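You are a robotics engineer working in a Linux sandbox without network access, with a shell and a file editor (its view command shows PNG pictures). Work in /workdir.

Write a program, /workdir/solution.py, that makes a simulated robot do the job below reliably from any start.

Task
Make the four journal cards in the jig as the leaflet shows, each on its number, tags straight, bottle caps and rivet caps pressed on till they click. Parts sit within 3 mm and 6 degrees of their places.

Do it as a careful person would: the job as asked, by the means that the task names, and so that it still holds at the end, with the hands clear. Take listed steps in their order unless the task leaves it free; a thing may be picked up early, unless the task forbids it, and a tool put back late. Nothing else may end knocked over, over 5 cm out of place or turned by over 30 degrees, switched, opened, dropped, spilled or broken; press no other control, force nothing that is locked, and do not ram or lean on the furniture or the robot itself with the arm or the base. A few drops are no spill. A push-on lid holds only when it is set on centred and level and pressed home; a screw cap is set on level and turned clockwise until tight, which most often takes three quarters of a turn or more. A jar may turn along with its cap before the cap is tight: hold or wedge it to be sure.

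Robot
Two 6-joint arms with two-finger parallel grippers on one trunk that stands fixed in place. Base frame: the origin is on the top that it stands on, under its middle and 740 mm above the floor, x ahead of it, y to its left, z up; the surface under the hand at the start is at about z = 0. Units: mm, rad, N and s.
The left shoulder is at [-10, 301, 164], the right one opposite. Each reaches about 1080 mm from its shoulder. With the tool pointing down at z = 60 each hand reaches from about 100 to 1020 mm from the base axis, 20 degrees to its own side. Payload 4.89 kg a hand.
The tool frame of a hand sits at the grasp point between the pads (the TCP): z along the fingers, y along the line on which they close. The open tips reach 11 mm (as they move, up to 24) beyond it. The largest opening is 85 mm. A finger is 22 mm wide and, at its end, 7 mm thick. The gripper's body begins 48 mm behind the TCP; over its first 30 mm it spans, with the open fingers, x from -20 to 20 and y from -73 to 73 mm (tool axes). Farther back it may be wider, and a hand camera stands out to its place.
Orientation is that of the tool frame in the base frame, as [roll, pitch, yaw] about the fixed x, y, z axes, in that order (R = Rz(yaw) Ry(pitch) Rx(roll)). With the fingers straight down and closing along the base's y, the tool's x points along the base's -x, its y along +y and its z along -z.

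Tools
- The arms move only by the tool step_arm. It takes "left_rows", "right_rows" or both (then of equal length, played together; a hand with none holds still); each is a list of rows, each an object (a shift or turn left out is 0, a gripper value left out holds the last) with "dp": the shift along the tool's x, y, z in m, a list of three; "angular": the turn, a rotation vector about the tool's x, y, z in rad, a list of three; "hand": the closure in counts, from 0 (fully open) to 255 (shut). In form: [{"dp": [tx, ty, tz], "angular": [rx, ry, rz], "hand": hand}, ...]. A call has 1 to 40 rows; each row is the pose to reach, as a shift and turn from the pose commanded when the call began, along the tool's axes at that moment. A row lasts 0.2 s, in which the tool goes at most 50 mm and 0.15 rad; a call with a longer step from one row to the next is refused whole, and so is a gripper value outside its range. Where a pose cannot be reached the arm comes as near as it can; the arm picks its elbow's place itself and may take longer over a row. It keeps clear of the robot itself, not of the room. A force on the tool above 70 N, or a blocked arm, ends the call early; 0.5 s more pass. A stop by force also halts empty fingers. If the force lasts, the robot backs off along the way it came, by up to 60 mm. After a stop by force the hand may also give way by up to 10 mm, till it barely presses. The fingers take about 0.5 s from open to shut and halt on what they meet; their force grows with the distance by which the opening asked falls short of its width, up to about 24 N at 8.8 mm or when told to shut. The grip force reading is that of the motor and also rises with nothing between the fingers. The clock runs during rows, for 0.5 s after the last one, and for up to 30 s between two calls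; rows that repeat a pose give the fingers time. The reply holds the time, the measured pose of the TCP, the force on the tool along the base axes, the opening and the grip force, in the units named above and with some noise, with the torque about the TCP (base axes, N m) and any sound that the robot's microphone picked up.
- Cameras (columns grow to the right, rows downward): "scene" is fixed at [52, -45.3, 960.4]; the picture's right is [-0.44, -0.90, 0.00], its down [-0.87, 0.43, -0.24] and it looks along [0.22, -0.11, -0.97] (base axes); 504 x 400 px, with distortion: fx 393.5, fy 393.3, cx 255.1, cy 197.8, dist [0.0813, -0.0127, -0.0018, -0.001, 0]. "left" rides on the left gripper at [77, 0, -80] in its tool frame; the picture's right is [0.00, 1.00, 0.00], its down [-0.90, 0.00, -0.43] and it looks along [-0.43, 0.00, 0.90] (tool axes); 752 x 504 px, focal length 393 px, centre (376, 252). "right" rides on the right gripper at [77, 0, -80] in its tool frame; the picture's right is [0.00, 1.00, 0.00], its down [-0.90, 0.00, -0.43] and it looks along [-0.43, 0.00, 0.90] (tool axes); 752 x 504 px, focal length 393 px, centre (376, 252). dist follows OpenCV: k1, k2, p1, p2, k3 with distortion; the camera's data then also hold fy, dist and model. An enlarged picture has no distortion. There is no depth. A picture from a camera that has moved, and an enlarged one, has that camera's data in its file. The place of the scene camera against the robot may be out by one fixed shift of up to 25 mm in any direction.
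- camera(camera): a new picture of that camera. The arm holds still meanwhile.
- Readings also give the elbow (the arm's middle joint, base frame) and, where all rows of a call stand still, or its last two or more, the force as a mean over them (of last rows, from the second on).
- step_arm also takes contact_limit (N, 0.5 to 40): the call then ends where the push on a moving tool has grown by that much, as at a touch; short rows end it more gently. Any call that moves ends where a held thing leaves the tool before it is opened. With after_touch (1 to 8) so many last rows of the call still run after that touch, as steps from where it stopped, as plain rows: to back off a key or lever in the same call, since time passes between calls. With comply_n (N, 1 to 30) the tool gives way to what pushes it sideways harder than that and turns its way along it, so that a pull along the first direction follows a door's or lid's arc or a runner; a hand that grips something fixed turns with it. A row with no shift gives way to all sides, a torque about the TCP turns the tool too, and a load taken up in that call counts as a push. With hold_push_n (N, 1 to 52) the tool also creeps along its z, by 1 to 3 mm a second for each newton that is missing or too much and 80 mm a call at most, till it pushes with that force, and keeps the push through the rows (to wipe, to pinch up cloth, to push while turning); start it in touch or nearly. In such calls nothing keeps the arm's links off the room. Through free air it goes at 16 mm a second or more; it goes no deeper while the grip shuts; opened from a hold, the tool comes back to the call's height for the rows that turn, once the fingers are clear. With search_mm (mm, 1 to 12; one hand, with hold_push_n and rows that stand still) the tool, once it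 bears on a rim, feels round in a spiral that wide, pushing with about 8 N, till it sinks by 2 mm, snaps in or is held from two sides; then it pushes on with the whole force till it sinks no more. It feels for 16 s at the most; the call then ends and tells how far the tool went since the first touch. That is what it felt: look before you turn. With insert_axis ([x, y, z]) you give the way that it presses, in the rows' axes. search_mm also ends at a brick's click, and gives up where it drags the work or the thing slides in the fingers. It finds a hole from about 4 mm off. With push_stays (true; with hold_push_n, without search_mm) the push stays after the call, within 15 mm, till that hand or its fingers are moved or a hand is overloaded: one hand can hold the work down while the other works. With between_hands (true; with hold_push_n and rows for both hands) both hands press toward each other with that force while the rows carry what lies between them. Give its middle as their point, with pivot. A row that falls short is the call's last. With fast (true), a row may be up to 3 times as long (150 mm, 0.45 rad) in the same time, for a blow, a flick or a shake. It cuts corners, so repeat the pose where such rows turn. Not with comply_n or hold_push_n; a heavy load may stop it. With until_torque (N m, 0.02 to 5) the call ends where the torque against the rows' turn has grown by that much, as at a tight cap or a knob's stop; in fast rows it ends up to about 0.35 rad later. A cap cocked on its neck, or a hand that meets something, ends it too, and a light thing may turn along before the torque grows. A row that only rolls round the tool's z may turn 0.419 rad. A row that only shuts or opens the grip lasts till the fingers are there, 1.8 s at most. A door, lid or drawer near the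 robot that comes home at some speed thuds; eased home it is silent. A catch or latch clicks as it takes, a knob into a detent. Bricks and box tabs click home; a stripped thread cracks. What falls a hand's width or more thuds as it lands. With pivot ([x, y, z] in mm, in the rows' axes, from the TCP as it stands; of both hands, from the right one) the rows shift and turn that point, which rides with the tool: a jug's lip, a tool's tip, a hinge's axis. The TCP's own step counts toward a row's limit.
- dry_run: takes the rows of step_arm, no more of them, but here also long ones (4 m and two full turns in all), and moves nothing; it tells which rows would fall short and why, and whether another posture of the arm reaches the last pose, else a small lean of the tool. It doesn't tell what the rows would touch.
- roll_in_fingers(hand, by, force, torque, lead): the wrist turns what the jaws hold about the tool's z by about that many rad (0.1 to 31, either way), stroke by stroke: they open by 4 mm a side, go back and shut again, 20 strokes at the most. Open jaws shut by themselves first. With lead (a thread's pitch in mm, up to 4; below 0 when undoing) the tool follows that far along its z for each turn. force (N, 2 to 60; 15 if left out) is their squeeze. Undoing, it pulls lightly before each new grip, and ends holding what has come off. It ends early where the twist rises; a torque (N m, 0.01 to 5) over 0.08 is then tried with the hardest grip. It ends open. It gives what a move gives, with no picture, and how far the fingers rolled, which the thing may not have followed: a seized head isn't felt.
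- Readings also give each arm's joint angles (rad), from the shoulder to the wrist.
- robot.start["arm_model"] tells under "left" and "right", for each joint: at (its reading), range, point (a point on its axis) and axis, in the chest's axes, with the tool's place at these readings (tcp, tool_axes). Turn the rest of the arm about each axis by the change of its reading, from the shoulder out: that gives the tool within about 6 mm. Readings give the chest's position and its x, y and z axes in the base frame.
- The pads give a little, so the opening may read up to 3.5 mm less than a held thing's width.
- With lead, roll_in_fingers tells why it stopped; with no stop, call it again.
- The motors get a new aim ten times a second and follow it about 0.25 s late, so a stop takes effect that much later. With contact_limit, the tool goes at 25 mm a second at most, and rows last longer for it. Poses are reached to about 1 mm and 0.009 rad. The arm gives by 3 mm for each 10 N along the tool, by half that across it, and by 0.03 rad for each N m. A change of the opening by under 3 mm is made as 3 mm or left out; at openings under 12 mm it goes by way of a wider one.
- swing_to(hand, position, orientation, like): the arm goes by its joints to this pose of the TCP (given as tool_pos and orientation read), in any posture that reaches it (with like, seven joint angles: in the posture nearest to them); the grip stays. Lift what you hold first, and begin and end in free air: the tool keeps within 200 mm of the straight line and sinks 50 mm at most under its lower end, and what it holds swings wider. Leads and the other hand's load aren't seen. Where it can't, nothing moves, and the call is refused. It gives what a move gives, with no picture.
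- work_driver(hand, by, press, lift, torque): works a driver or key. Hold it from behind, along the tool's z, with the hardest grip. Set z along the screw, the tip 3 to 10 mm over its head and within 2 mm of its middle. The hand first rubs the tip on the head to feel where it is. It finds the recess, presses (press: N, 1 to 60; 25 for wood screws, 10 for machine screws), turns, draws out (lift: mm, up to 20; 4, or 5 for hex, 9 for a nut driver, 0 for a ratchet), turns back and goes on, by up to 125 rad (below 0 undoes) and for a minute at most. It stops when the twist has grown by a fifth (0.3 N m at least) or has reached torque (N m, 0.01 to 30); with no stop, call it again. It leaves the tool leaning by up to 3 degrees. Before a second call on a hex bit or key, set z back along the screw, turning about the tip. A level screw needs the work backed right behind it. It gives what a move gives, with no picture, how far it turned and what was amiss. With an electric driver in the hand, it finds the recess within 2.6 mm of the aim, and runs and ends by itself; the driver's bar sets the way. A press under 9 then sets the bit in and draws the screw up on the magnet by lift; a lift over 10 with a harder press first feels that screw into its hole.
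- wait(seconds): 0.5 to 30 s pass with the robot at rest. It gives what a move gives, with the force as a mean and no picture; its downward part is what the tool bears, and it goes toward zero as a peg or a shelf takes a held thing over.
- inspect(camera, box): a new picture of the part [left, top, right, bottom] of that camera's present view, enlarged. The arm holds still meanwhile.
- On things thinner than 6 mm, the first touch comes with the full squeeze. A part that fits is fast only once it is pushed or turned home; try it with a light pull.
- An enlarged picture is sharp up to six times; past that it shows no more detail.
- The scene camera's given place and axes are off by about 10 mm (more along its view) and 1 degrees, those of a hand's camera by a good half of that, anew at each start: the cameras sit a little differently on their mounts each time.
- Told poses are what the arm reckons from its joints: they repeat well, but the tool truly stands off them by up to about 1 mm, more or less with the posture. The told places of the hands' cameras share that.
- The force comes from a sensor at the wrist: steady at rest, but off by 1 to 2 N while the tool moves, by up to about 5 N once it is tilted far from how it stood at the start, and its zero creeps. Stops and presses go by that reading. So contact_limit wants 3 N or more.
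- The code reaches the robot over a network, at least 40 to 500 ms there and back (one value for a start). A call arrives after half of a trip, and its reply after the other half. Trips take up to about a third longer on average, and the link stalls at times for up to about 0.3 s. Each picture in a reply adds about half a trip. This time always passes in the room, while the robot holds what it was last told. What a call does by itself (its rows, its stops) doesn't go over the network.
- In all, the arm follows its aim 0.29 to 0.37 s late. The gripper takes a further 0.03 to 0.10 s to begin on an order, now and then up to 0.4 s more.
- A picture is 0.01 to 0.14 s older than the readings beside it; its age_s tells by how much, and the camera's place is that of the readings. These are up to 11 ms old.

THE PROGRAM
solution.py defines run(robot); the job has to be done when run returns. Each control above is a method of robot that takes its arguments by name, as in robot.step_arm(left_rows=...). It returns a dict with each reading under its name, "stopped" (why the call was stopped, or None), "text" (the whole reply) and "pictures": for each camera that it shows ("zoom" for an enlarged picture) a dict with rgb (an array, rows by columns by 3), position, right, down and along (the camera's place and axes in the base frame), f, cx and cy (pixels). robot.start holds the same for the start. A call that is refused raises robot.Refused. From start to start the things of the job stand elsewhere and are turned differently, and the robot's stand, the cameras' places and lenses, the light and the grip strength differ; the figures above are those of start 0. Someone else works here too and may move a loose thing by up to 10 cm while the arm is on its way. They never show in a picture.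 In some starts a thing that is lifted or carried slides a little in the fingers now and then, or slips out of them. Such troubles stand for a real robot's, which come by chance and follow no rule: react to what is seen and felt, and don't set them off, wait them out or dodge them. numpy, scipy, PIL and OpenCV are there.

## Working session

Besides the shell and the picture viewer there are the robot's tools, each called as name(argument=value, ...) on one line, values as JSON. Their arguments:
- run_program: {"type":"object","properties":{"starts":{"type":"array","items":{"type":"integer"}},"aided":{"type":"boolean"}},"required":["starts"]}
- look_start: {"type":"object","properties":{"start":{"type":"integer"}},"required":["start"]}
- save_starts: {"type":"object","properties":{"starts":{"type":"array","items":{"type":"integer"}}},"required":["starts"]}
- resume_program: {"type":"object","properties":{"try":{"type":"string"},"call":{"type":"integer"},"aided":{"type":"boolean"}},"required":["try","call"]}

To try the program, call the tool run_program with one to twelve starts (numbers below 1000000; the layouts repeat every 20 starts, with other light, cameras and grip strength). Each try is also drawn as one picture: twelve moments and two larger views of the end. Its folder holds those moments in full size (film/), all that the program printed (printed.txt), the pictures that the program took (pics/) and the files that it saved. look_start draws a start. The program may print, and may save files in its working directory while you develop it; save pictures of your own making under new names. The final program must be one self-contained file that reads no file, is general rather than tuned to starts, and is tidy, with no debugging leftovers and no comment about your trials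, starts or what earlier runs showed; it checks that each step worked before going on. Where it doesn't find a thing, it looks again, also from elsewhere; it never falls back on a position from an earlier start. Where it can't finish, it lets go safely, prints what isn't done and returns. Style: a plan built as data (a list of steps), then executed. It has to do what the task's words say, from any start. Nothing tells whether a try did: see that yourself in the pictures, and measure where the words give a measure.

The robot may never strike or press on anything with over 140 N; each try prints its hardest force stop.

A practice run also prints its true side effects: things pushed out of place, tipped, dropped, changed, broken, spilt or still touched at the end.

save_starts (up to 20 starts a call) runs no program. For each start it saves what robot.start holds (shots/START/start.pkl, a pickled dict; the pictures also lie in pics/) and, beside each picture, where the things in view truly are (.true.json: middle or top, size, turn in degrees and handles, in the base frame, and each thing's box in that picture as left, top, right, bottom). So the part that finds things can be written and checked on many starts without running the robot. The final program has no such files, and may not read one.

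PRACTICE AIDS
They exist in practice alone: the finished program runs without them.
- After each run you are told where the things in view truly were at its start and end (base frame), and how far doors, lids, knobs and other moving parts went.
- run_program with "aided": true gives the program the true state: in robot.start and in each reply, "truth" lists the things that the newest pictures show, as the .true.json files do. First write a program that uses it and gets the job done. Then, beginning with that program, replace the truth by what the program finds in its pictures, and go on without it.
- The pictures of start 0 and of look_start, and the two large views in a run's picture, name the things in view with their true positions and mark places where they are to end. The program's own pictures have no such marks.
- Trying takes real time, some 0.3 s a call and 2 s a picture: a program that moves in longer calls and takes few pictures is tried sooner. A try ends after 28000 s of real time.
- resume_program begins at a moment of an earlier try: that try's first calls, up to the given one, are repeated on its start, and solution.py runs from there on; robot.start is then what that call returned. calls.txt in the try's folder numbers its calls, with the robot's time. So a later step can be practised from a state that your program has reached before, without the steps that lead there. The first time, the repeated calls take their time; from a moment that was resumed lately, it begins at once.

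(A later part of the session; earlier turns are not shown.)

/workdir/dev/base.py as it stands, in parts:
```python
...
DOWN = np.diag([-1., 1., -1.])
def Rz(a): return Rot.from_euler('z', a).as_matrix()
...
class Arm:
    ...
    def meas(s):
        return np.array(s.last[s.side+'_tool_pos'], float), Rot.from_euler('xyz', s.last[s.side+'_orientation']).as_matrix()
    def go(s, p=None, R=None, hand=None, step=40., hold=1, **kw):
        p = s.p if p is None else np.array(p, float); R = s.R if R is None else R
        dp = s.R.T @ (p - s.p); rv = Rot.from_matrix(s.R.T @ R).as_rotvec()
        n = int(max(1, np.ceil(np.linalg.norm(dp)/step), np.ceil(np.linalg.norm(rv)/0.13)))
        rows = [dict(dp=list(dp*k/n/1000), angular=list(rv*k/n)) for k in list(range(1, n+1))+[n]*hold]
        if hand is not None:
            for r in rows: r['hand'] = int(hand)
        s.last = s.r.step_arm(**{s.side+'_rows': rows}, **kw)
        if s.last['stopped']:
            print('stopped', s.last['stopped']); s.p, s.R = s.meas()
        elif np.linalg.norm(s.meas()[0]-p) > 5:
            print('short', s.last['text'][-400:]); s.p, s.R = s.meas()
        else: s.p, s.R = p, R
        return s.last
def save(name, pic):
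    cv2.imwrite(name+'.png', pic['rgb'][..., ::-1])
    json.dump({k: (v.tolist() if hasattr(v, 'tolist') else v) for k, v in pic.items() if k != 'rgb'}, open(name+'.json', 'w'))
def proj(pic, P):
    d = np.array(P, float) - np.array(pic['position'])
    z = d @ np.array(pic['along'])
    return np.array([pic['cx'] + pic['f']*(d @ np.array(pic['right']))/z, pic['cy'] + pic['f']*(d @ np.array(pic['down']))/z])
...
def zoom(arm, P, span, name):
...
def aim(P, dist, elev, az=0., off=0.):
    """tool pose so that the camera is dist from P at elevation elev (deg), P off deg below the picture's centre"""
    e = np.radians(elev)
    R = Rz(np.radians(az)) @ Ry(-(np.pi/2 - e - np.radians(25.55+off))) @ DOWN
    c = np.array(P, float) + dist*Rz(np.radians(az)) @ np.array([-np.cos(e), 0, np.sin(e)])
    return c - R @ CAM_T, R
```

View /workdir/tmp/a.png

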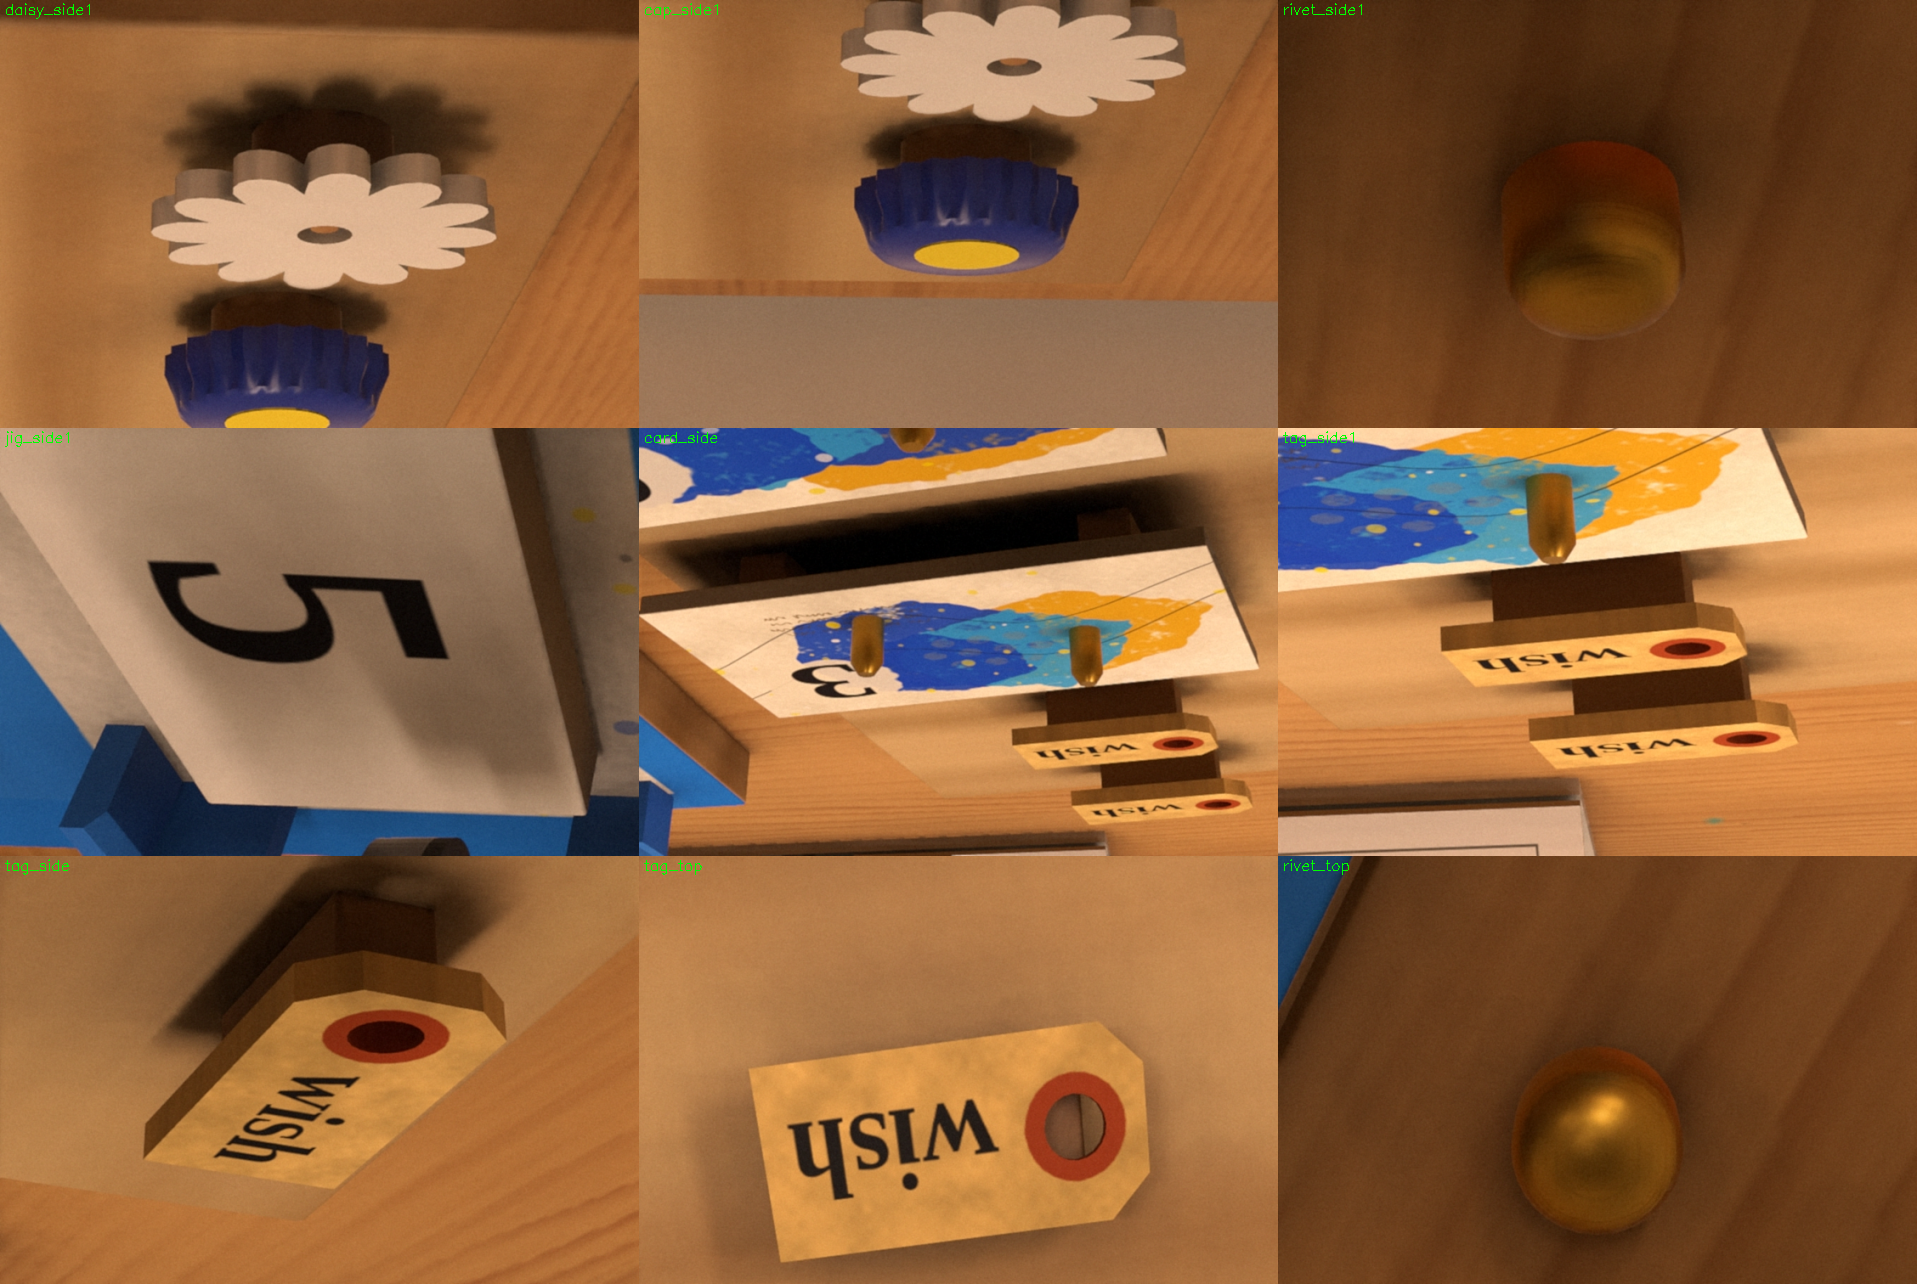

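View /workdir/tmp/b.png

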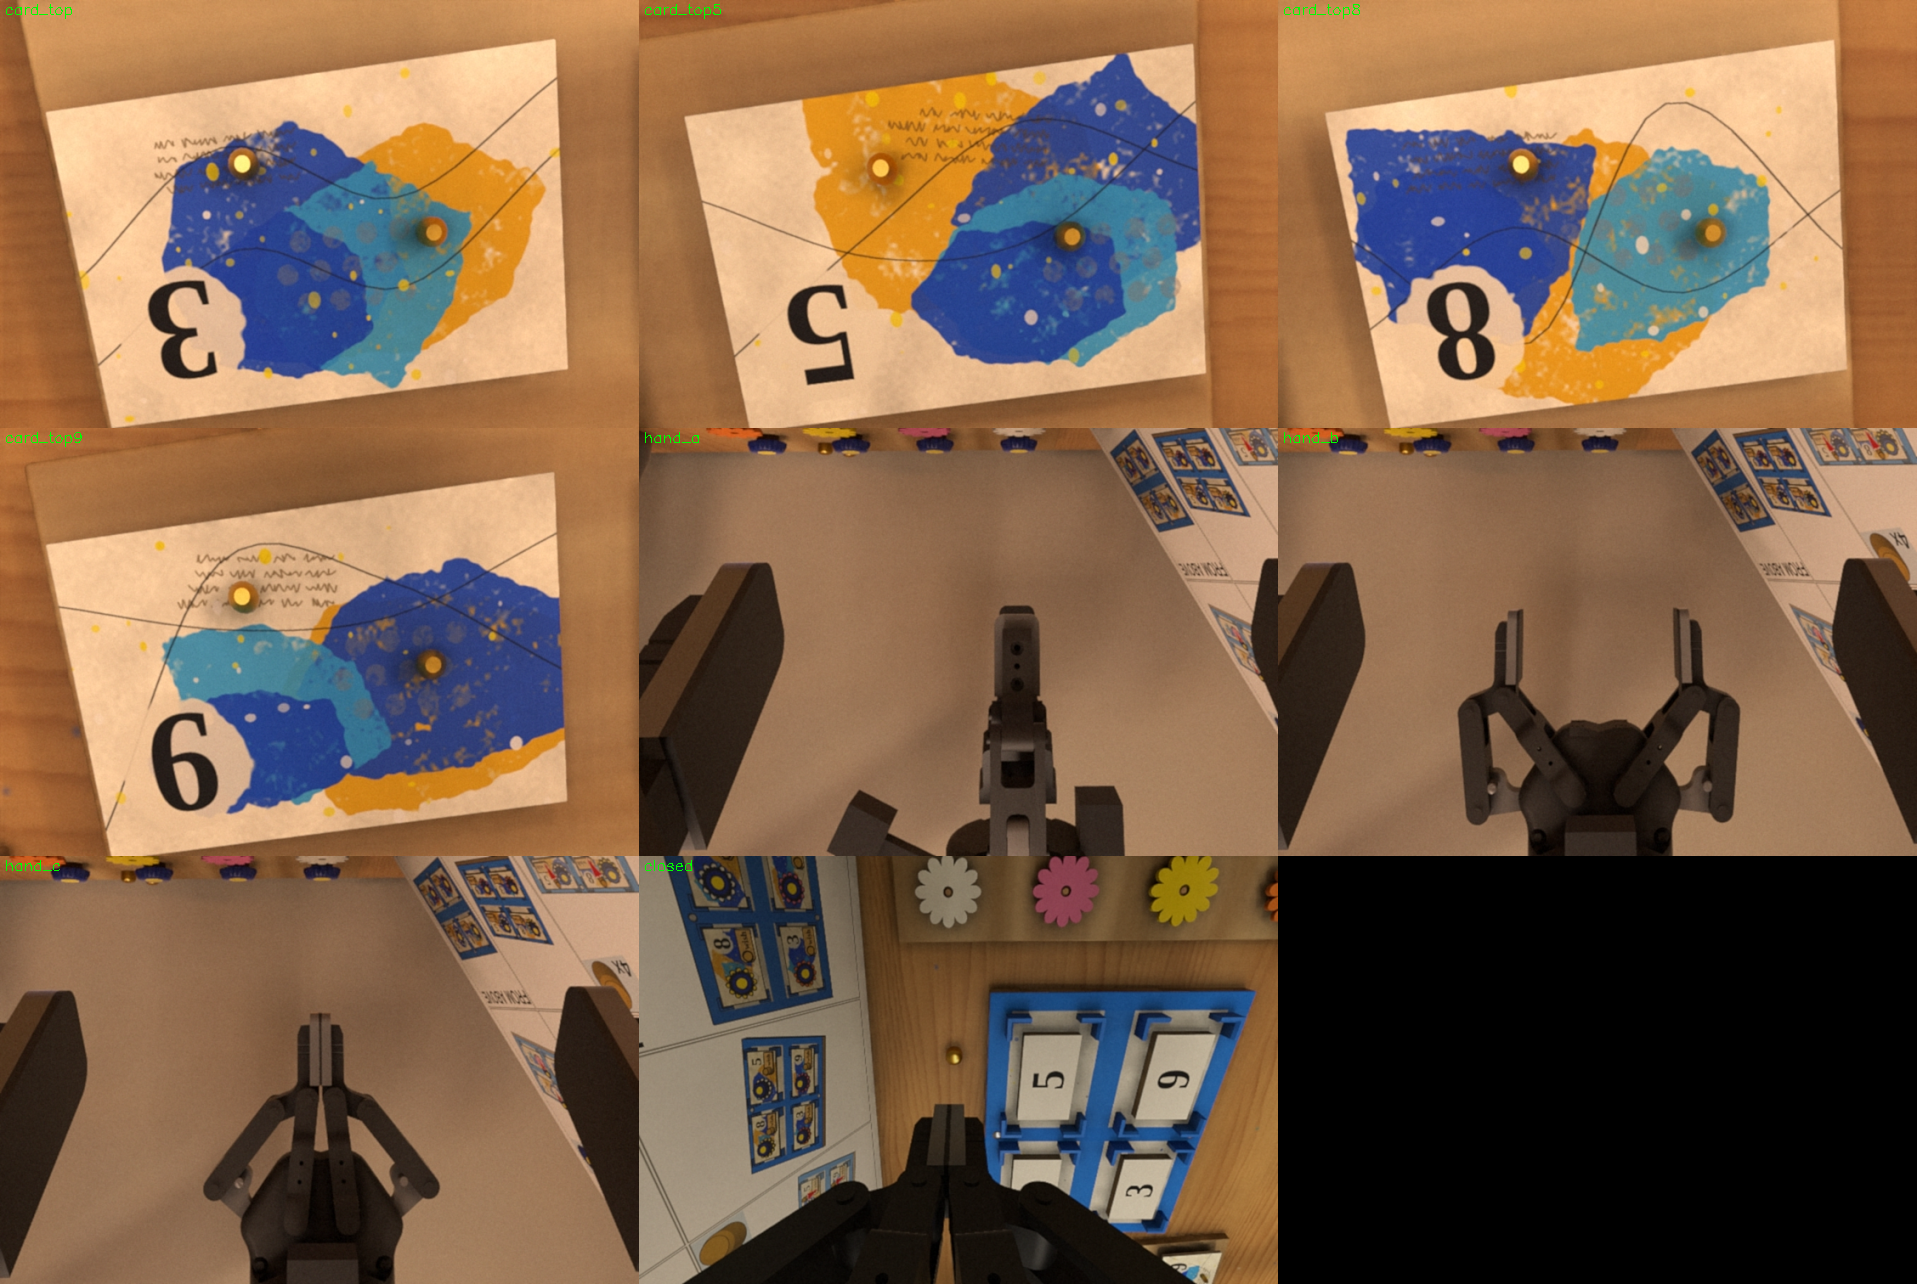

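```bash
cd /workdir; cat > dev/meas.py <<'EOF'
import json,cv2,numpy as np
def load(n):
    j=json.load(open(n+'.json')); j={k:np.array(v) if isinstance(v,list) else v for k,v in j.items()}
    j['rgb']=cv2.imread(n+'.png')[...,::-1]; return j
def plane(pic,o,ex,ey,w,h,res):
    """patch of plane: columns along ex, rows along -ey, centred at o"""
    a,b=np.meshgrid((np.arange(int(w/res))+.5)*res-w/2,h/2-(np.arange(int(h/res))+.5)*res)
    P=np.array(o)+a[...,None]*np.array(ex)+b[...,None]*np.array(ey)-pic['position']
    z=P@pic['along']
    return cv2.remap(np.ascontiguousarray(pic['rgb']),(pic['cx']+pic['f']*(P@pic['right'])/z-.5).astype('f'),(pic['cy']+pic['f']*(P@pic['down'])/z-.5).astype('f'),1)
def grid(im,w,h,res,step,lab=1,o=(0,0)):
    im=np.ascontiguousarray(im)
    for k in range(-int(w/2/step),int(w/2/step)+1):
        x=int(round((k*step+w/2)/res)); ov=im.copy(); cv2.line(ov,(x,0),(x,im.shape[0]),(0,255,0),1); im=cv2.addWeighted(im,.7,ov,.3,0)
        if k%lab==0: cv2.putText(im,f'{k*step+o[0]:g}',(x+1,10),0,.35,(255,255,255))
    for k in range(-int(h/2/step),int(h/2/step)+1):
        y=int(round((h/2-k*step)/res)); ov=im.copy(); cv2.line(ov,(0,y),(im.shape[1],y),(0,255,0),1); im=cv2.addWeighted(im,.7,ov,.3,0)
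        if k%lab==0: cv2.putText(im,f'{k*step+o[1]:g}',(1,y-1),0,.35,(255,255,255))
    return im
def ray(pic,u,v):
    return pic['along']+pic['right']*(u-pic['cx'])/pic['f']+pic['down']*(v-pic['cy'])/pic['f']
def tri(obs):
    A=np.zeros((3,3)); b=np.zeros(3)
    for pic,u,v in obs:
        d=ray(pic,u,v); d/=np.linalg.norm(d); M=np.eye(3)-np.outer(d,d); A+=M; b+=M@pic['position']
    return np.linalg.solve(A,b)
EOF
python3 -c "
import sys; sys.path.insert(0,'dev')
from meas import *
out=[]
for n in 'abc':
    p=load('runs/005_start0/hand_'+n)
    im=plane(p,[450,-250,150+50],[1,0,0],[0,0,1],220,200,0.35)
    im=(255*(im/255.)**0.5).astype('uint8')
    out.append(grid(im,220,200,0.35,10,2,(0,50)))
cv2.imwrite('tmp/a.png',np.hstack(out)[...,::-1])
a=load('runs/003_start0/leaf0'); b=load('runs/003_start0/leaf1'); c=load('runs/003_start0/pics/000_left')
f=lambda x,y:(751-x,503-y)
print('bottom left',tri([(b,*f(268,364)),(a,*f(804-752,366)),(c,440,118)]))
print('panel 1 top-left',tri([(b,*f(264,22)),(c,460,412)]))
print('mid',tri([(b,*f(400,210)),(a,*f(909-752,208)),(c,310,227)]))
print('mid3',tri([(b,*f(661,216)),(a,*f(1168-752,217))]))
d=ray(a,*f(1288-752,382)); print('bottom right',a['position']-d*a['position'][2]/d[2])
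for t in (150,170,190,210): print(c['position']+ray(c,484,472)*t)
"
```

```text
bottom left [529.60257362  35.38142468  -8.989501  ]
panel 1 top-left [672.09221635  21.29827129 225.88697624]
mid [596.02515371 -79.1807894  114.10409431]
mid3 [ 585.51514672 -281.91297521  113.644517  ]
bottom right [ 507.05785066 -384.3998106     0.        ]
[624.3909611   13.1502746  297.89202136]
[643.10975591  18.59697788 284.65095754]
[661.82855072  24.04368116 271.40989372]
[680.54734554  29.49038444 258.1688299 ]
```

View /workdir/tmp/a.png

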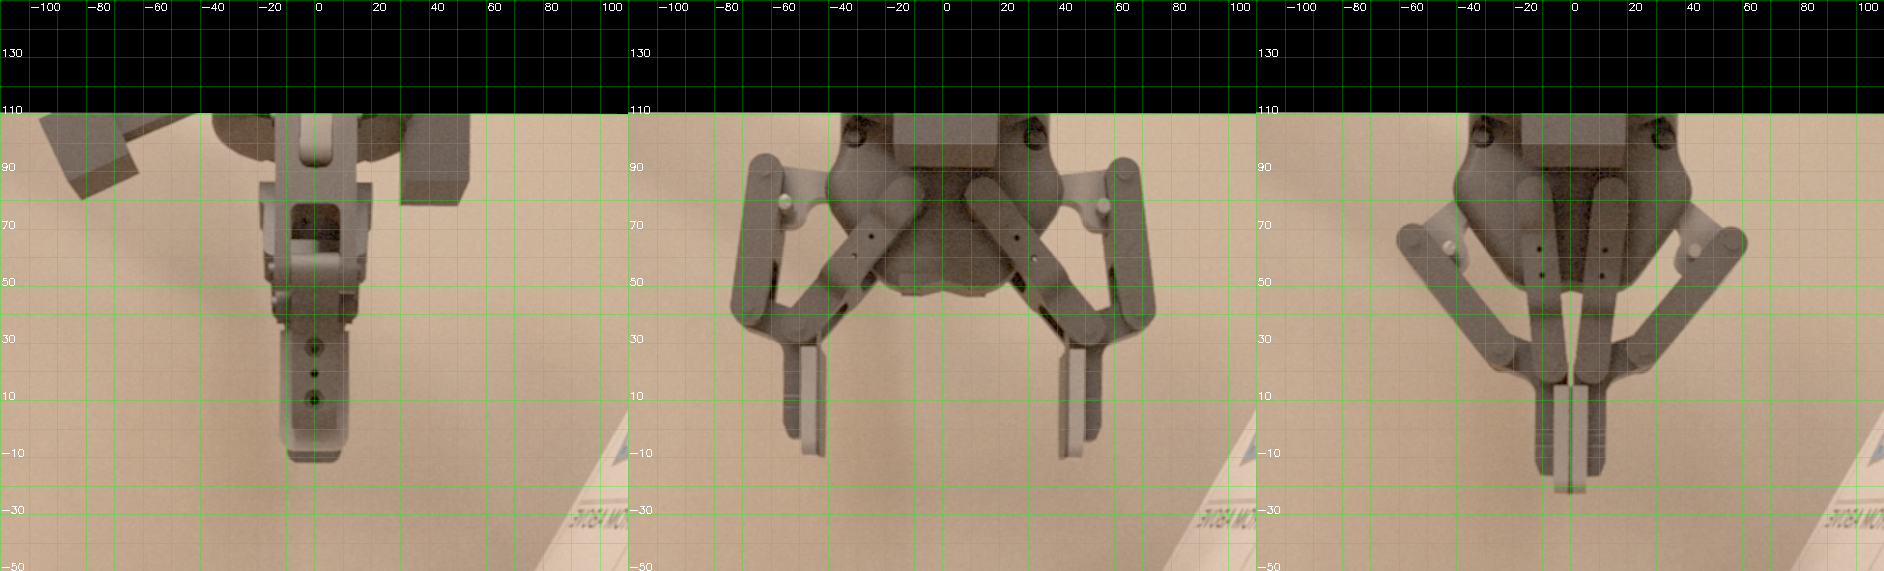

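```bash
cd /workdir; mkdir -p src; cat > src/a_head.py <<'EOF'
"""Assemble four journal cards in their jig with a two-armed robot.

Lengths are in mm, angles in rad, forces in N; places are in the base frame.
"""
import itertools
from dataclasses import dataclass, field

import cv2
import numpy as np
from scipy import ndimage, optimize
from scipy.spatial.transform import Rotation

UP = np.array([0.0, 0.0, 1.0])
DEG = np.pi / 180


class Trouble(Exception):
    """A step did not go as planned."""


# ---------------------------------------------------------------- geometry

def rot(vector):
    return Rotation.from_rotvec(vector).as_matrix()


def rotvec(matrix):
    return Rotation.from_matrix(matrix).as_rotvec()


def turn(yaw):
    c, s = np.cos(yaw), np.sin(yaw)
    return np.array([[c, -s, 0.0], [s, c, 0.0], [0.0, 0.0, 1.0]])


def wrap(angle, period=2 * np.pi):
    return (angle + period / 2) % period - period / 2


def at_height(point, z):
    return np.array([point[0], point[1], z], float)


def pointing(yaw, lean=0.0):
    """Tool axes for fingers down, the camera behind the heading yaw, leaning ahead."""
    return turn(yaw) @ rot([0, -lean, 0]) @ np.diag([-1.0, 1.0, -1.0])


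@dataclass
class Pose:
    p: np.ndarray
    R: np.ndarray = field(default_factory=lambda: np.eye(3))

    @staticmethod
    def flat(x, y, z, yaw=0.0):
        return Pose(np.array([x, y, z], float), turn(yaw))

    @property
    def yaw(self):
        return np.arctan2(self.R[1, 0], self.R[0, 0])

    def __matmul__(self, other):
        if isinstance(other, Pose):
            return Pose(self.p + self.R @ other.p, self.R @ other.R)
        return np.asarray(other, float) @ self.R.T + self.p

    def inverse(self):
        return Pose(-self.R.T @ self.p, self.R.T)

    def shifted(self, by):
        return Pose(self.p + by, self.R)

    def toward(self, other, share):
        return Pose(self.p + share * (other.p - self.p),
                    self.R @ rot(share * rotvec(self.R.T @ other.R)))

    def apart(self, other):
        """Distance and angle to another pose."""
        return np.linalg.norm(other.p - self.p), np.linalg.norm(rotvec(self.R.T @ other.R))


EOF
cat > src/c_kin.py <<'EOF'
# ---------------------------------------------------------------- the arm's shape

UPPER_ARM, FOREARM, WRIST_REACH, TOOL_LENGTH = 425.0, 392.0, 100.0, 242.0
SHOULDER_SIDE, FOREARM_SIDE, WRIST_SIDE = 138.0, 7.0, 134.0
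OPEN = 85.0
PAD_WIDTH, PAD_THICKNESS = 22.0, 7.0
CAMERA_MOUNT = Pose(np.array([77.0, 0.0, -80.0]),
                    rot([0, -25.5 * DEG, 0]) @ turn(np.pi / 2))


def tip_reach(gap):
    """How far the fingertips stand beyond the TCP at an opening."""
    return np.sqrt(57.15 ** 2 - (gap / 2 - 5) ** 2) - 32.6


def hand_balls(gap):
    """Balls (x, y, z, radius) in the tool frame that cover the hand and its camera."""
    tip, half = tip_reach(gap), gap / 2
    balls = [(0, 0, z, 43) for z in (-135, -115)]
    balls += [(80, y, z, 22) for y in (-8, 8) for z in (-95, -108)]
    balls += [(-41, y, z, 16) for y in (-9, 9) for z in (-88, -110)]
    for side in (-1, 1):
        balls += [(0, side * 20, -72, 26), (0, side * (50 + gap / 10), tip - 88, 20),
                  (0, side * (half + 20), tip - 53, 18)]
        for x in (-7.5, 0, 7.5):
            balls += [(x, side * (half + 3.5), tip - 3.5, 3.5)]
            balls += [(x * 0.7, side * (half + 6), tip - back, 7) for back in (12, 22, 32)]
    return np.array(balls, float)


class Linkage:
    """Kinematics of one arm; the left one is the mirror image of the right one."""

    def __init__(self, model, chest):
        self.base = np.array(chest, float) + model['point'][0]
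        self.mirror = np.array([1.0, model['axis'][0][2], 1.0]).round()
        self.limits = np.delete(np.array(model['range'], float), 2, axis=0)

    def joints(self, pose):
        """Joint angles for a tool pose, or None if it is out of reach."""
        x, z = pose.R[:, 0] * self.mirror, pose.R[:, 2] * self.mirror
        wrist = (pose.p - self.base) * self.mirror - TOOL_LENGTH * z
        radius = np.hypot(wrist[0], wrist[1])
        if radius < WRIST_SIDE + 5:
            return None
        pan = np.arctan2(wrist[1], wrist[0]) - np.arcsin(WRIST_SIDE / radius)
        c, s = np.cos(pan), np.sin(pan)
        frame = np.array([[c, s, 0], [-s, c, 0], [0, 0, 1]])
        x, z, wrist = frame @ x, frame @ z, frame @ wrist
        slope = np.arctan2(-z[0], -z[2])
        a = np.array([np.cos(slope), 0, -np.sin(slope)])
        out, up = wrist[0] - WRIST_REACH * a[0], wrist[2] - WRIST_REACH * a[2]
        bend = (out ** 2 + up ** 2 - UPPER_ARM ** 2 - FOREARM ** 2) / (2 * UPPER_ARM * FOREARM)
        if abs(bend) > 1:
            return None
        elbow = np.arccos(bend)
        lift = np.arctan2(out, up) - np.arctan2(FOREARM * np.sin(elbow), UPPER_ARM + FOREARM * bend)
        b = np.array([z[1] * a[2], z[2] * a[0] - z[0] * a[2], -z[1] * a[0]])
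        return np.array([pan, lift, elbow, lift + elbow - slope, np.arccos(z[1]),
                         np.arctan2(-x @ b, -x @ a)])

    def slack(self, q):
        """Least distance of the joints from their limits and from a stretched elbow."""
        q = np.atleast_2d(q)
        ends = np.minimum(q - self.limits[:, 0], self.limits[:, 1] - q).min(axis=1)
        return np.minimum(ends, (q[:, 2] - 0.2) / 2)

    def frames(self, q):
        """Shoulder axis, elbow, wrist joints, wrist axis, TCP and tool axes for rows of angles."""
        q = np.atleast_2d(q)[:, :, None]
        zero = 0 * q[:, 0]
        u = np.hstack([np.cos(q[:, 0]), np.sin(q[:, 0]), zero])
        v = np.hstack([-np.sin(q[:, 0]), np.cos(q[:, 0]), zero])
        bent, slope = q[:, 1] + q[:, 2], q[:, 1] + q[:, 2] - q[:, 3]
        elbow = UPPER_ARM * (np.sin(q[:, 1]) * u + np.cos(q[:, 1]) * UP) + FOREARM_SIDE * v
        first = elbow + FOREARM * (np.sin(bent) * u + np.cos(bent) * UP)
        a = np.cos(slope) * u - np.sin(slope) * UP
        second = first + (WRIST_SIDE - FOREARM_SIDE) * v
        z = np.cos(q[:, 4]) * v + np.sin(q[:, 4]) * np.cross(v, a)
        x = -np.cos(q[:, 5]) * a - np.sin(q[:, 5]) * np.cross(z, a)
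        tcp = second + WRIST_REACH * a + TOOL_LENGTH * z
        v, a, x, z = (w * self.mirror for w in (v, a, x, z))
        elbow, first, second, tcp = (w * self.mirror + self.base for w in (elbow, first, second, tcp))
        return v, elbow, first, second, a, tcp, np.stack([x, np.cross(z, x), z], axis=-1)

    def poses(self, q):
        return [Pose(p, R) for p, R in zip(*self.frames(q)[-2:])]

    def balls(self, q, gap):
        """Centres and radii of balls over the upper arm, the other links and the hand."""
        v, elbow, first, second, a, tcp, axes = self.frames(q)
        z = axes[:, :, 2]
        shoulder = self.base + SHOULDER_SIDE * v
        knee = elbow + (SHOULDER_SIDE - FOREARM_SIDE) * v

        def rods(*spans):
            centres = [one + t * (two - one) for one, two, _, n in spans for t in np.linspace(0, 1, n)]
            return np.stack(centres, axis=1), np.array([r for _, _, r, n in spans for _ in range(n)])

        upper = rods((shoulder, knee, 58, 9), (self.base + 0 * v, shoulder, 64, 3),
                     (self.base - 150 * UP + 0 * v, self.base - 50 * UP + 0 * v, 70, 3))
        links = rods((knee, elbow + 8 * v, 60, 3), (elbow, first, 42, 8), (first - 18 * v, second, 46, 4),
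                     (second - 15 * a, second + WRIST_REACH * a, 46, 3),
                     (tcp - (TOOL_LENGTH + 15) * z, tcp - 160 * z, 46, 3))
        hand = hand_balls(gap)
        return upper, links, (tcp[:, None] + np.einsum('nij,mj->nmi', axes, hand[:, :3]), hand[:, 3])


EOF
cat > dev/e4.py <<'EOF'
def run(robot):
    import sys
    L, R = Arm(robot, 'left'), Arm(robot, 'right')
    R.go([200, -286, 560])
    L.go([400, -27, 300])
    for h in list(range(0, 256, 20))+[255, 240, 220, 200, 198, 196, 190, 150, 100, 50, 0]:
        r = L.go(hand=h, hold=3); print(h, r['left_finger_gap'], r['left_finger_force'], r['time_s'])
    # touches on the table at several openings
    L.go([150, 0, 150], Rz(-1.0) @ DOWN)
    def touch(xy, h, Rm=None):
        L.go([L.p[0], L.p[1], 90], hand=h); L.go([*xy, 90], Rm); L.go([*xy, 36], hold=2)
        r = L.go([*xy, 4], step=1.0, hold=0, contact_limit=3)
        r2 = robot.wait(seconds=0.5)
        print(xy, h, r['left_tool_pos'], r['left_force'], r['left_finger_gap'], r2['left_tool_pos'], r2['left_force'], r2['left_mean force'], r['time_s'])
    for h in (0, 70, 130, 190, 255): touch((160, -80), h)
    print(L.last['text'])
    touch((470, -100), 255); touch((470, -290), 255); touch((200, -280), 255); touch((480, 130), 255)
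    touch((300, -100), 255); touch((385, -210), 255); touch((340, -160), 255)
    L.go([L.p[0], L.p[1], 90], hand=0)
    # calibration views
    k = 0
    for yaw, xy, z in [(-0.9, (340, -160), 190), (0.3, (340, -160), 190), (1.5, (340, -160), 190), (-2.1, (340, -160), 190), (-3.3, (340, -160), 190), (-0.9, (340, -160), 300), (-0.9, (300, -100), 90), (0, (300, -100), 90)]:
        Rm = Rz(yaw) @ DOWN
        L.go([L.p[0], L.p[1], z]); 
        L.go(np.array([*xy, z]) + Rz(yaw) @ [(77 - (z+60)*0.35), 0, 0], Rm, hold=3)
        r = zoom(L, [*xy, 18], 250 if z > 100 else 110, f'cal{k}'); k += 1
        print(L.p, L.meas()[0], L.last['left_orientation'])
    save('full', robot.camera(camera='left')['pictures']['left'])
    zoom(L, [300, -100, 18], 20, 'z6')
    for P, d, e, az, name in [([300, -100, 18], 200, 35, -90, 'sideA'), ([300, -100, 18], 200, 35, 0, 'sideB')]:
        p, Rm = aim(P, d, e, az, 15); L.go([p[0], p[1], 120], Rm); L.go(p, hold=3); zoom(L, P, 110, name); L.go([p[0], p[1], 120])
EOF
cat dev/base.py dev/e4.py > solution.py
```

```text
(no output)
```

run_program(starts=[0], aided=true)

```text
start 0: the program crashed; ended at 151 s after 81 calls; force stops 0; side effects: none; picture: runs/006_start0/film.png
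truly, at the start (base frame, mm): number eight card middle [284.0, 146.0, 23.0], turned -83.0 degrees; yellow daisy middle [316.0, -337.0, 19.0], turned -90.0 degrees; wish tag middle [353.0, 143.0, 19.0], turned -83.0 degrees; number five card middle [198.0, 136.0, 23.0], turned -83.0 degrees; white daisy middle [452.0, -337.0, 19.0], turned -90.0 degrees; wish tag middle [363.0, 54.0, 19.0], turned -83.0 degrees; number three card middle [297.0, 35.0, 23.0], turned -83.0 degrees; orange daisy middle [248.0, -337.0, 19.0], turned -90.0 degrees; wish tag middle [402.0, 149.0, 19.0], turned -83.0 degrees; number nine card middle [211.0, 25.0, 23.0], turned -83.0 degrees; pink daisy middle [384.0, -337.0, 19.0], turned -90.0 degrees; wish tag middle [413.0, 60.0, 19.0], turned -83.0 degrees; navy bottle cap middle [248.0, -403.0, 19.0], turned -90.0 degrees; brass rivet cap middle [285.0, -440.0, 14.0], turned -152.0 degrees; navy bottle cap middle [316.0, -403.0, 19.0], turned -90.0 degrees; brass rivet cap middle [290.0, -507.0, 5.0], turned -166.0 degrees
truly, at the end (base frame, mm): number eight card middle [284.0, 146.0, 23.0], turned -83.0 degrees; yellow daisy middle [316.0, -337.0, 19.0], turned -90.0 degrees; wish tag middle [353.0, 143.0, 19.0], turned -83.0 degrees; number five card middle [198.0, 136.0, 23.0], turned -83.0 degrees; white daisy middle [452.0, -337.0, 19.0], turned -90.0 degrees; wish tag middle [363.0, 54.0, 19.0], turned -83.0 degrees; number three card middle [297.0, 35.0, 23.0], turned -83.0 degrees; orange daisy middle [248.0, -337.0, 19.0], turned -90.0 degrees; wish tag middle [402.0, 149.0, 19.0], turned -83.0 degrees; number nine card middle [211.0, 25.0, 23.0], turned -83.0 degrees; pink daisy middle [384.0, -337.0, 19.0], turned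 -90.0 degrees; wish tag middle [413.0, 60.0, 19.0], turned -83.0 degrees; navy bottle cap middle [248.0, -403.0, 19.0], turned -90.0 degrees; brass rivet cap middle [285.0, -440.0, 14.0], turned -152.0 degrees; navy bottle cap middle [316.0, -403.0, 19.0], turned -90.0 degrees; brass rivet cap middle [290.0, -507.0, 5.0], turned -166.0 degrees
bow: [-173.0, -412.0, 518.9]
left joints allow a turn about the tool's z of: [0.0, -0.175]
chest position: [-0.0, 0.0, 163.9]
chest axes: [[1.0, 0.0, 0.0], [0.0, 1.0, 0.0], [0.0, 0.0, 1.0]]
stopped stopped in row 14 (left hand): the force on the tool changed by as much as was asked; the commanded pose now lies on the row's line, as far along as the tool got
(480, 130) 255 [479.6, 130.3, 23.8] [0.0, 0.4, 0.5] 0.0 [479.6, 130.3, 23.8] [0.1, 0.3, 0.3] [0.16, 0.17, 0.31] 137.0
short t_mean force: [0.52, -0.17, -0.89]
right_moment: [0.02, 0.08, -0.01]
right_finger_gap: 85.1
right_finger_force: 0.0
right_joint angles: [-0.003, -0.581, 0.0, 1.349, 0.768, 1.569, -0.003]
right_elbow: [-173.0, -412.0, 518.9]
left joints allow a turn about the tool's z of: [2.967, -3.142]
chest position: [-0.0, 0.0, 163.9]
chest axes: [[1.0, 0.0, 0.0002], [0.0, 1.0, -0.0001], [-0.0002, 0.0001, 1.0]]
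stopped stopped in row 3 (left hand): the force on the tool changed by as much as was asked; the commanded pose now lies on the row's line, as far along as the tool got
(300, -100) 255 [299.6, -100.1, 43.8] [0.2, 0.3, 2.7] 0.0 [299.6, -100.1, 43.8] [0.4, 0.1, 1.0] [0.36, -0.03, 1.43] 144.8
short ght_mean force: [0.52, -0.07, -1.01]
right_moment: [0.04, 0.08, 0.0]
right_finger_gap: 85.1
right_finger_force: 0.1
right_joint angles: [-0.003, -0.581, 0.0, 1.349, 0.768, 1.569, -0.003]
right_elbow: [-173.0, -412.0, 518.9]
left joints allow a turn about the tool's z of: [2.967, -3.142]
chest position: [-0.0, 0.0, 163.9]
chest axes: [[1.0, 0.0, 0.0002], [0.0, 1.0, -0.0001], [-0.0002, 0.0001, 1.0]]
Traceback (most recent call last):
  File "solution.py", line 69, in run
    touch((300, -100), 255); touch((385, -210), 255); touch((340, -160), 255)
                             ~~~~~^^^^^^^^^^^^^^^^^^
  File "solution.py", line 63, in touch
    r = L.go([*xy, 4], step=1.0, hold=0, contact_limit=3)
  File "solution.py", line 21, in go
    s.last = s.r.step_arm(**{s.side+'_rows': rows}, **kw)
             ~~~~~~~~~~~~^^^^^^^^^^^^^^^^^^^^^^^^^^^^^^^^
Refused: the rows must be a list of 1 to 40 entries
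```

```bash
cd /workdir; cat runs/006_start0/printed.txt | cut -c1-220
```

```text
0 85.1 0.1 6.3
20 78.5 0.0 8.3
40 72.4 0.1 10.1
60 65.2 0.1 11.8
80 58.3 0.1 13.6
100 52.0 0.0 15.4
120 45.2 0.0 17.2
140 38.0 0.0 18.8
160 32.0 0.1 20.5
180 25.2 0.0 22.3
200 18.0 0.0 24.1
220 12.1 0.1 25.9
240 4.0 0.0 27.6
255 0.0 19.2 29.4
240 5.9 0.0 31.2
220 12.1 0.0 33.0
200 18.0 0.1 34.8
198 18.0 0.0 36.3
196 18.0 0.1 37.9
190 22.0 0.2 39.5
150 34.7 0.0 41.3
100 52.0 0.1 43.1
50 69.1 0.0 44.8
0 85.1 0.1 46.6
stopped stopped in row 28 (left hand): the force on the tool changed by as much as was asked; the commanded pose now lies on the row's line, as far along as the tool got
(160, -80) 0 [160.0, -80.4, 11.0] [0.1, 0.4, 0.3] 85.1 [160.0, -80.4, 11.1] [0.0, 0.2, 0.3] [0.12, 0.19, 0.28] 59.9
stopped stopped in row 20 (left hand): the force on the tool changed by as much as was asked; the commanded pose now lies on the row's line, as far along as the tool got
(160, -80) 70 [159.9, -79.8, 18.3] [0.5, 0.2, 0.5] 61.9 [159.9, -79.8, 18.3] [0.2, 0.4, 0.3] [0.31, 0.31, 0.32] 69.6
stopped stopped in row 16 (left hand): the force on the tool changed by as much as was asked; the commanded pose now lies on the row's line, as far along as the tool got
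(160, -80) 130 [160.2, -80.2, 22.1] [0.0, -0.3, 0.4] 41.9 [160.2, -80.1, 22.1] [0.0, -0.2, 0.0] [0.06, -0.19, 0.18] 78.7
stopped stopped in row 15 (left hand): the force on the tool changed by as much as was asked; the commanded pose now lies on the row's line, as far along as the tool got
(160, -80) 190 [160.0, -80.1, 24.0] [0.3, 0.2, 0.6] 22.0 [160.1, -80.2, 24.0] [0.0, 0.3, 0.4] [0.04, 0.11, 0.46] 87.5
stopped stopped in row 15 (left hand): the force on the tool changed by as much as was asked; the commanded pose now lies on the row's line, as far along as the tool got
(160, -80) 255 [160.0, -80.2, 24.0] [0.4, 0.1, 0.7] 0.0 [160.0, -80.2, 24.0] [0.0, 0.1, 0.3] [0.16, -0.02, 0.15] 96.2
time_s: 96.2
left_tool_pos: [160.0, -80.2, 24.0]
left_orientation: [-3.141, 0.0, 2.14]
left_force: [0.4, 0.1, 0.7]
left_moment: [0.03, 0.03, 0.04]
left_finger_gap: 0.0
left_finger_force: 18.6
left_joint angles: [1.108, 0.333, 0.0, 2.107, 2.442, 1.571, 0.106]
left_elbow: [116.2, 291.9, 566.0]
right_tool_pos: [199.4, -286.2, 559.4]
right_orientation: [3.14, 0.0, 3.141]
right_force: [0.8, -0.2, -1.0]
right_moment: [0.05, 0.11, 0.0]
right_finger_gap: 85.1
right_finger_force: 0.1
right_joint angles: [-0.003, -0.581, 0.0, 1.349, 0.768, 1.569, -0.003]
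right_elbow: [-173.0, -412.0, 518.9]
left joints allow a turn about the tool's z of: [3.142, -2.793]
chest position: [-0.0, 0.0, 163.9]
chest axes: [[1.0, 0.0, 0.0], [0.0, 1.0, 0.0], [0.0, 0.0, 1.0]]
stopped in row 15 (left hand): the force on the tool changed by as much as was asked; the commanded pose now lies on the row's line, as far along as the tool got
stopped stopped in row 16 (left hand): the force on the tool changed by as much as was asked; the commanded pose now lies on the row's line, as far along as the tool got
(470, -100) 255 [470.0, -99.2, 24.0] [0.1, 0.1, 0.9] 0.0 [470.0, -99.2, 24.0] [0.0, 0.0, 0.3] [-0.1, 0.3, 0.36] 106.6
stopped stopped in row 16 (left hand): the force on the tool changed by as much as was asked; the commanded pose now lies on the row's line, as far along as the tool got
(470, -290) 255 [469.6, -289.9, 23.8] [0.4, 0.0, 0.6] 0.0 [469.6, -289.9, 23.8] [0.2, -0.1, 0.1] [0.36, 0.13, 0.28] 116.3
short on: [3.14, 0.0, 3.141]
right_force: [0.5, 0.0, -0.9]
right_moment: [0.02, 0.08, 0.0]
right_finger_gap: 85.1
right_finger_force: 0.1
right_joint angles: [-0.003, -0.581, 0.0, 1.347, 0.768, 1.569, -0.003]
right_elbow: [-173.0, -412.0, 518.9]
left joints allow a turn about the tool's z of: [0.0, -0.175]
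chest position: [-0.0, 0.0, 163.9]
chest axes: [[1.0, 0.0, 0.0], [0.0, 1.0, 0.0], [0.0, 0.0, 1.0]]
stopped stopped in row 15 (left hand): the force on the tool changed by as much as was asked; the commanded pose now lies on the row's line, as far along as the tool got
(200, -280) 255 [200.5, -280.0, 23.7] [0.1, 0.0, 0.4] 0.0 [200.5, -280.0, 23.7] [0.2, 0.0, -0.2] [0.21, 0.03, 0.26] 126.1
short  [3.14, 0.0, 3.141]
right_force: [0.9, -0.3, -0.9]
right_moment: [0.06, 0.13, -0.01]
right_finger_gap: 85.1
right_finger_force: 0.0
right_joint angles: [-0.003, -0.581, 0.0, 1.349, 0.768, 1.569, -0.003]
right_elbow: [-173.0, -412.0, 518.9]
left joints allow a turn about the tool's z of: [0.0, -0.175]
chest position: [-0.0, 0.0, 163.9]
chest axes: [[1.0, 0.0, 0.0], [0.0, 1.0, 0.0], [0.0, 0.0, 1.0]]
stopped stopped in row 14 (left hand): the force on the tool changed by as much as was asked; the commanded pose now lies on the row's line, as far along as the tool got
(480, 130) 255 [479.6, 130.3, 23.8] [0.0, 0.4, 0.5] 0.0 [479.6, 130.3, 23.8] [0.1, 0.3, 0.3] [0.16, 0.17, 0.31] 137.0
short t_mean force: [0.52, -0.17, -0.89]
right_moment: [0.02, 0.08, -0.01]
right_finger_gap: 85.1
right_finger_force: 0.0
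right_joint angles: [-0.003, -0.581, 0.0, 1.349, 0.768, 1.569, -0.003]
right_elbow: [-173.0, -412.0, 518.9]
left joints allow a turn about the tool's z of: [2.967, -3.142]
chest position: [-0.0, 0.0, 163.9]
chest axes: [[1.0, 0.0, 0.0002], [0.0, 1.0, -0.0001], [-0.0002, 0.0001, 1.0]]
stopped stopped in row 3 (left hand): the force on the tool changed by as much as was asked; the commanded pose now lies on the row's line, as far along as the tool got
(300, -100) 255 [299.6, -100.1, 43.8] [0.2, 0.3, 2.7] 0.0 [299.6, -100.1, 43.8] [0.4, 0.1, 1.0] [0.36, -0.03, 1.43] 144.8
short ght_mean force: [0.52, -0.07, -1.01]
right_moment: [0.04, 0.08, 0.0]
right_finger_gap: 85.1
right_finger_force: 0.1
right_joint angles: [-0.003, -0.581, 0.0, 1.349, 0.768, 1.569, -0.003]
right_elbow: [-173.0, -412.0, 518.9]
left joints allow a turn about the tool's z of: [2.967, -3.142]
chest position: [-0.0, 0.0, 163.9]
chest axes: [[1.0, 0.0, 0.0002], [0.0, 1.0, -0.0001], [-0.0002, 0.0001, 1.0]]
Traceback (most recent call last):
  File "solution.py", line 69, in run
    touch((300, -100), 255); touch((385, -210), 255); touch((340, -160), 255)
                             ~~~~~^^^^^^^^^^^^^^^^^^
  File "solution.py", line 63, in touch
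    r = L.go([*xy, 4], step=1.0, hold=0, contact_limit=3)
  File "solution.py", line 21, in go
    s.last = s.r.step_arm(**{s.side+'_rows': rows}, **kw)
             ~~~~~~~~~~~~^^^^^^^^^^^^^^^^^^^^^^^^^^^^^^^^
Refused: the rows must be a list of 1 to 40 entries
```

```bash
cd /workdir; sed -i 's/return np.sqrt(57.15 \*\* 2 - (gap \/ 2 - 5) \*\* 2) - 32.6/return np.sqrt(57.15 ** 2 - (gap \/ 2 - 5.5) ** 2) - 32.85/' src/c_kin.py
sed -i "s/print('short', s.last\['text'\]\[-400:\])/print('short', p, s.meas()[0])/; s/print('stopped', s.last\['stopped'\])/print('stopped', s.last['stopped'][:70])/" dev/base.py
python3 - <<'EOF'
s=open('/workdir/dev/e4.py').read()
a=s.index("    for h in list(range"); b=s.index("    # calibration views")
s=s[:a]+'''    def touch(xy, h, Rm=None):
        L.go([L.p[0], L.p[1], 90], hand=h); L.go([*xy, 90], Rm); L.go([*xy, 56], hold=2)
        r = L.go([*xy, 20], step=1.0, hold=0, contact_limit=3)
        print(xy, h, r['left_tool_pos'])
    touch((385, -210), 255, DOWN); touch((337, -110), 255); touch((297, 20), 255); touch((400, 100), 255); touch((284, -370), 255, Rz(-np.pi/2) @ DOWN)
    L.go([L.p[0], L.p[1], 90], hand=0)
'''+s[b:]
s=s.replace("    # calibration views","    L.go([340,-160,190], Rz(-0.9) @ DOWN)")
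s=s.replace("for yaw, xy, z in [(-0.9, (340, -160), 190), (0.3, (340, -160), 190), (1.5, (340, -160), 190), (-2.1, (340, -160), 190), (-3.3, (340, -160), 190), (-0.9, (340, -160), 300),",
 "for yaw, xy, z in [(-0.9, (340, -160), 190), (0.3, (340, -160), 190), (1.5, (340, -160), 190), (-0.9, (340, -160), 300), (-2.1, (340, -160), 190), (-3.3, (340, -160), 190), ")
open('/workdir/dev/e4.py','w').write(s)
EOF
cat dev/base.py dev/e4.py > solution.py
```

```text
(no output)
```

run_program(starts=[0], aided=true)

```text
start 0: the program ran to its end; ended at 112 s after 58 calls; force stops 0; side effects: none; picture: runs/007_start0/film.png
truly, at the start (base frame, mm): number eight card middle [284.0, 146.0, 23.0], turned -83.0 degrees; yellow daisy middle [316.0, -337.0, 19.0], turned -90.0 degrees; wish tag middle [353.0, 143.0, 19.0], turned -83.0 degrees; number five card middle [198.0, 136.0, 23.0], turned -83.0 degrees; white daisy middle [452.0, -337.0, 19.0], turned -90.0 degrees; wish tag middle [363.0, 54.0, 19.0], turned -83.0 degrees; number three card middle [297.0, 35.0, 23.0], turned -83.0 degrees; orange daisy middle [248.0, -337.0, 19.0], turned -90.0 degrees; wish tag middle [402.0, 149.0, 19.0], turned -83.0 degrees; number nine card middle [211.0, 25.0, 23.0], turned -83.0 degrees; pink daisy middle [384.0, -337.0, 19.0], turned -90.0 degrees; wish tag middle [413.0, 60.0, 19.0], turned -83.0 degrees; navy bottle cap middle [248.0, -403.0, 19.0], turned -90.0 degrees; brass rivet cap middle [285.0, -440.0, 14.0], turned -152.0 degrees; navy bottle cap middle [316.0, -403.0, 19.0], turned -90.0 degrees; brass rivet cap middle [290.0, -507.0, 5.0], turned -166.0 degrees
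truly, at the end (base frame, mm): number eight card middle [284.0, 146.0, 23.0], turned -83.0 degrees; yellow daisy middle [316.0, -337.0, 19.0], turned -90.0 degrees; wish tag middle [353.0, 143.0, 19.0], turned -83.0 degrees; number five card middle [198.0, 136.0, 23.0], turned -83.0 degrees; white daisy middle [452.0, -337.0, 19.0], turned -90.0 degrees; wish tag middle [363.0, 54.0, 19.0], turned -83.0 degrees; number three card middle [297.0, 35.0, 23.0], turned -83.0 degrees; orange daisy middle [248.0, -337.0, 19.0], turned -90.0 degrees; wish tag middle [402.0, 149.0, 19.0], turned -83.0 degrees; number nine card middle [211.0, 25.0, 23.0], turned -83.0 degrees; pink daisy middle [384.0, -337.0, 19.0], turned -90.0 degrees; wish tag middle [413.0, 60.0, 19.0], turned -83.0 degrees; navy bottle cap middle [248.0, -403.0, 19.0], turned -90.0 degrees; brass rivet cap middle [285.0, -440.0, 14.0], turned -152.0 degrees; navy bottle cap middle [316.0, -403.0, 19.0], turned -90.0 degrees; brass rivet cap middle [290.0, -507.0, 5.0], turned -166.0 degrees
stopped stopped in row 15 (left hand): the force on the tool changed by as muc
(385, -210) 255 [384.4, -210.2, 43.8]
stopped stopped in row 23 (left hand): the force on the tool changed by as muc
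(337, -110) 255 [337.8, -110.0, 36.0]
stopped stopped in row 15 (left hand): the force on the tool changed by as muc
(297, 20) 255 [296.8, 20.1, 43.8]
stopped stopped in row 26 (left hand): the force on the tool changed by as muc
(400, 100) 255 [400.6, 99.9, 33.0]
stopped stopped in row 27 (left hand): the force on the tool changed by as muc
(284, -370) 255 [282.8, -370.1, 32.9]
[ 333.47309533 -151.77506745  190.        ] [ 334.7 -151.7  189.3] [-3.14, -0.002, 2.239]
[ 329.96896686 -163.10296217  190.        ] [ 330.8 -162.5  189.8] [3.14, -0.003, -2.843]
[ 339.25725938 -170.47369736  190.        ] [ 340.2 -170.2  189.8] [3.137, -0.002, -1.642]
[ 309.54111155 -121.61698143  300.        ] [ 310.7 -121.2  299.2] [-3.138, -0.002, 2.243]
[ 345.3008841  -150.93630165  190.        ] [ 346.2 -150.6  190.1] [-3.142, 0.0, 1.037]
[ 350.36853758 -161.65632979  190.        ] [ 351.2 -161.3  189.8] [-3.138, 0.0, -0.157]
[ 315.22944422 -119.19150929   90.        ] [ 316.1 -118.8   89.7] [-3.141, 0.0, 2.241]
[ 324.5 -100.    90. ] [325.8 -99.9  89.5] [-3.14, 0.0, 3.136]
```

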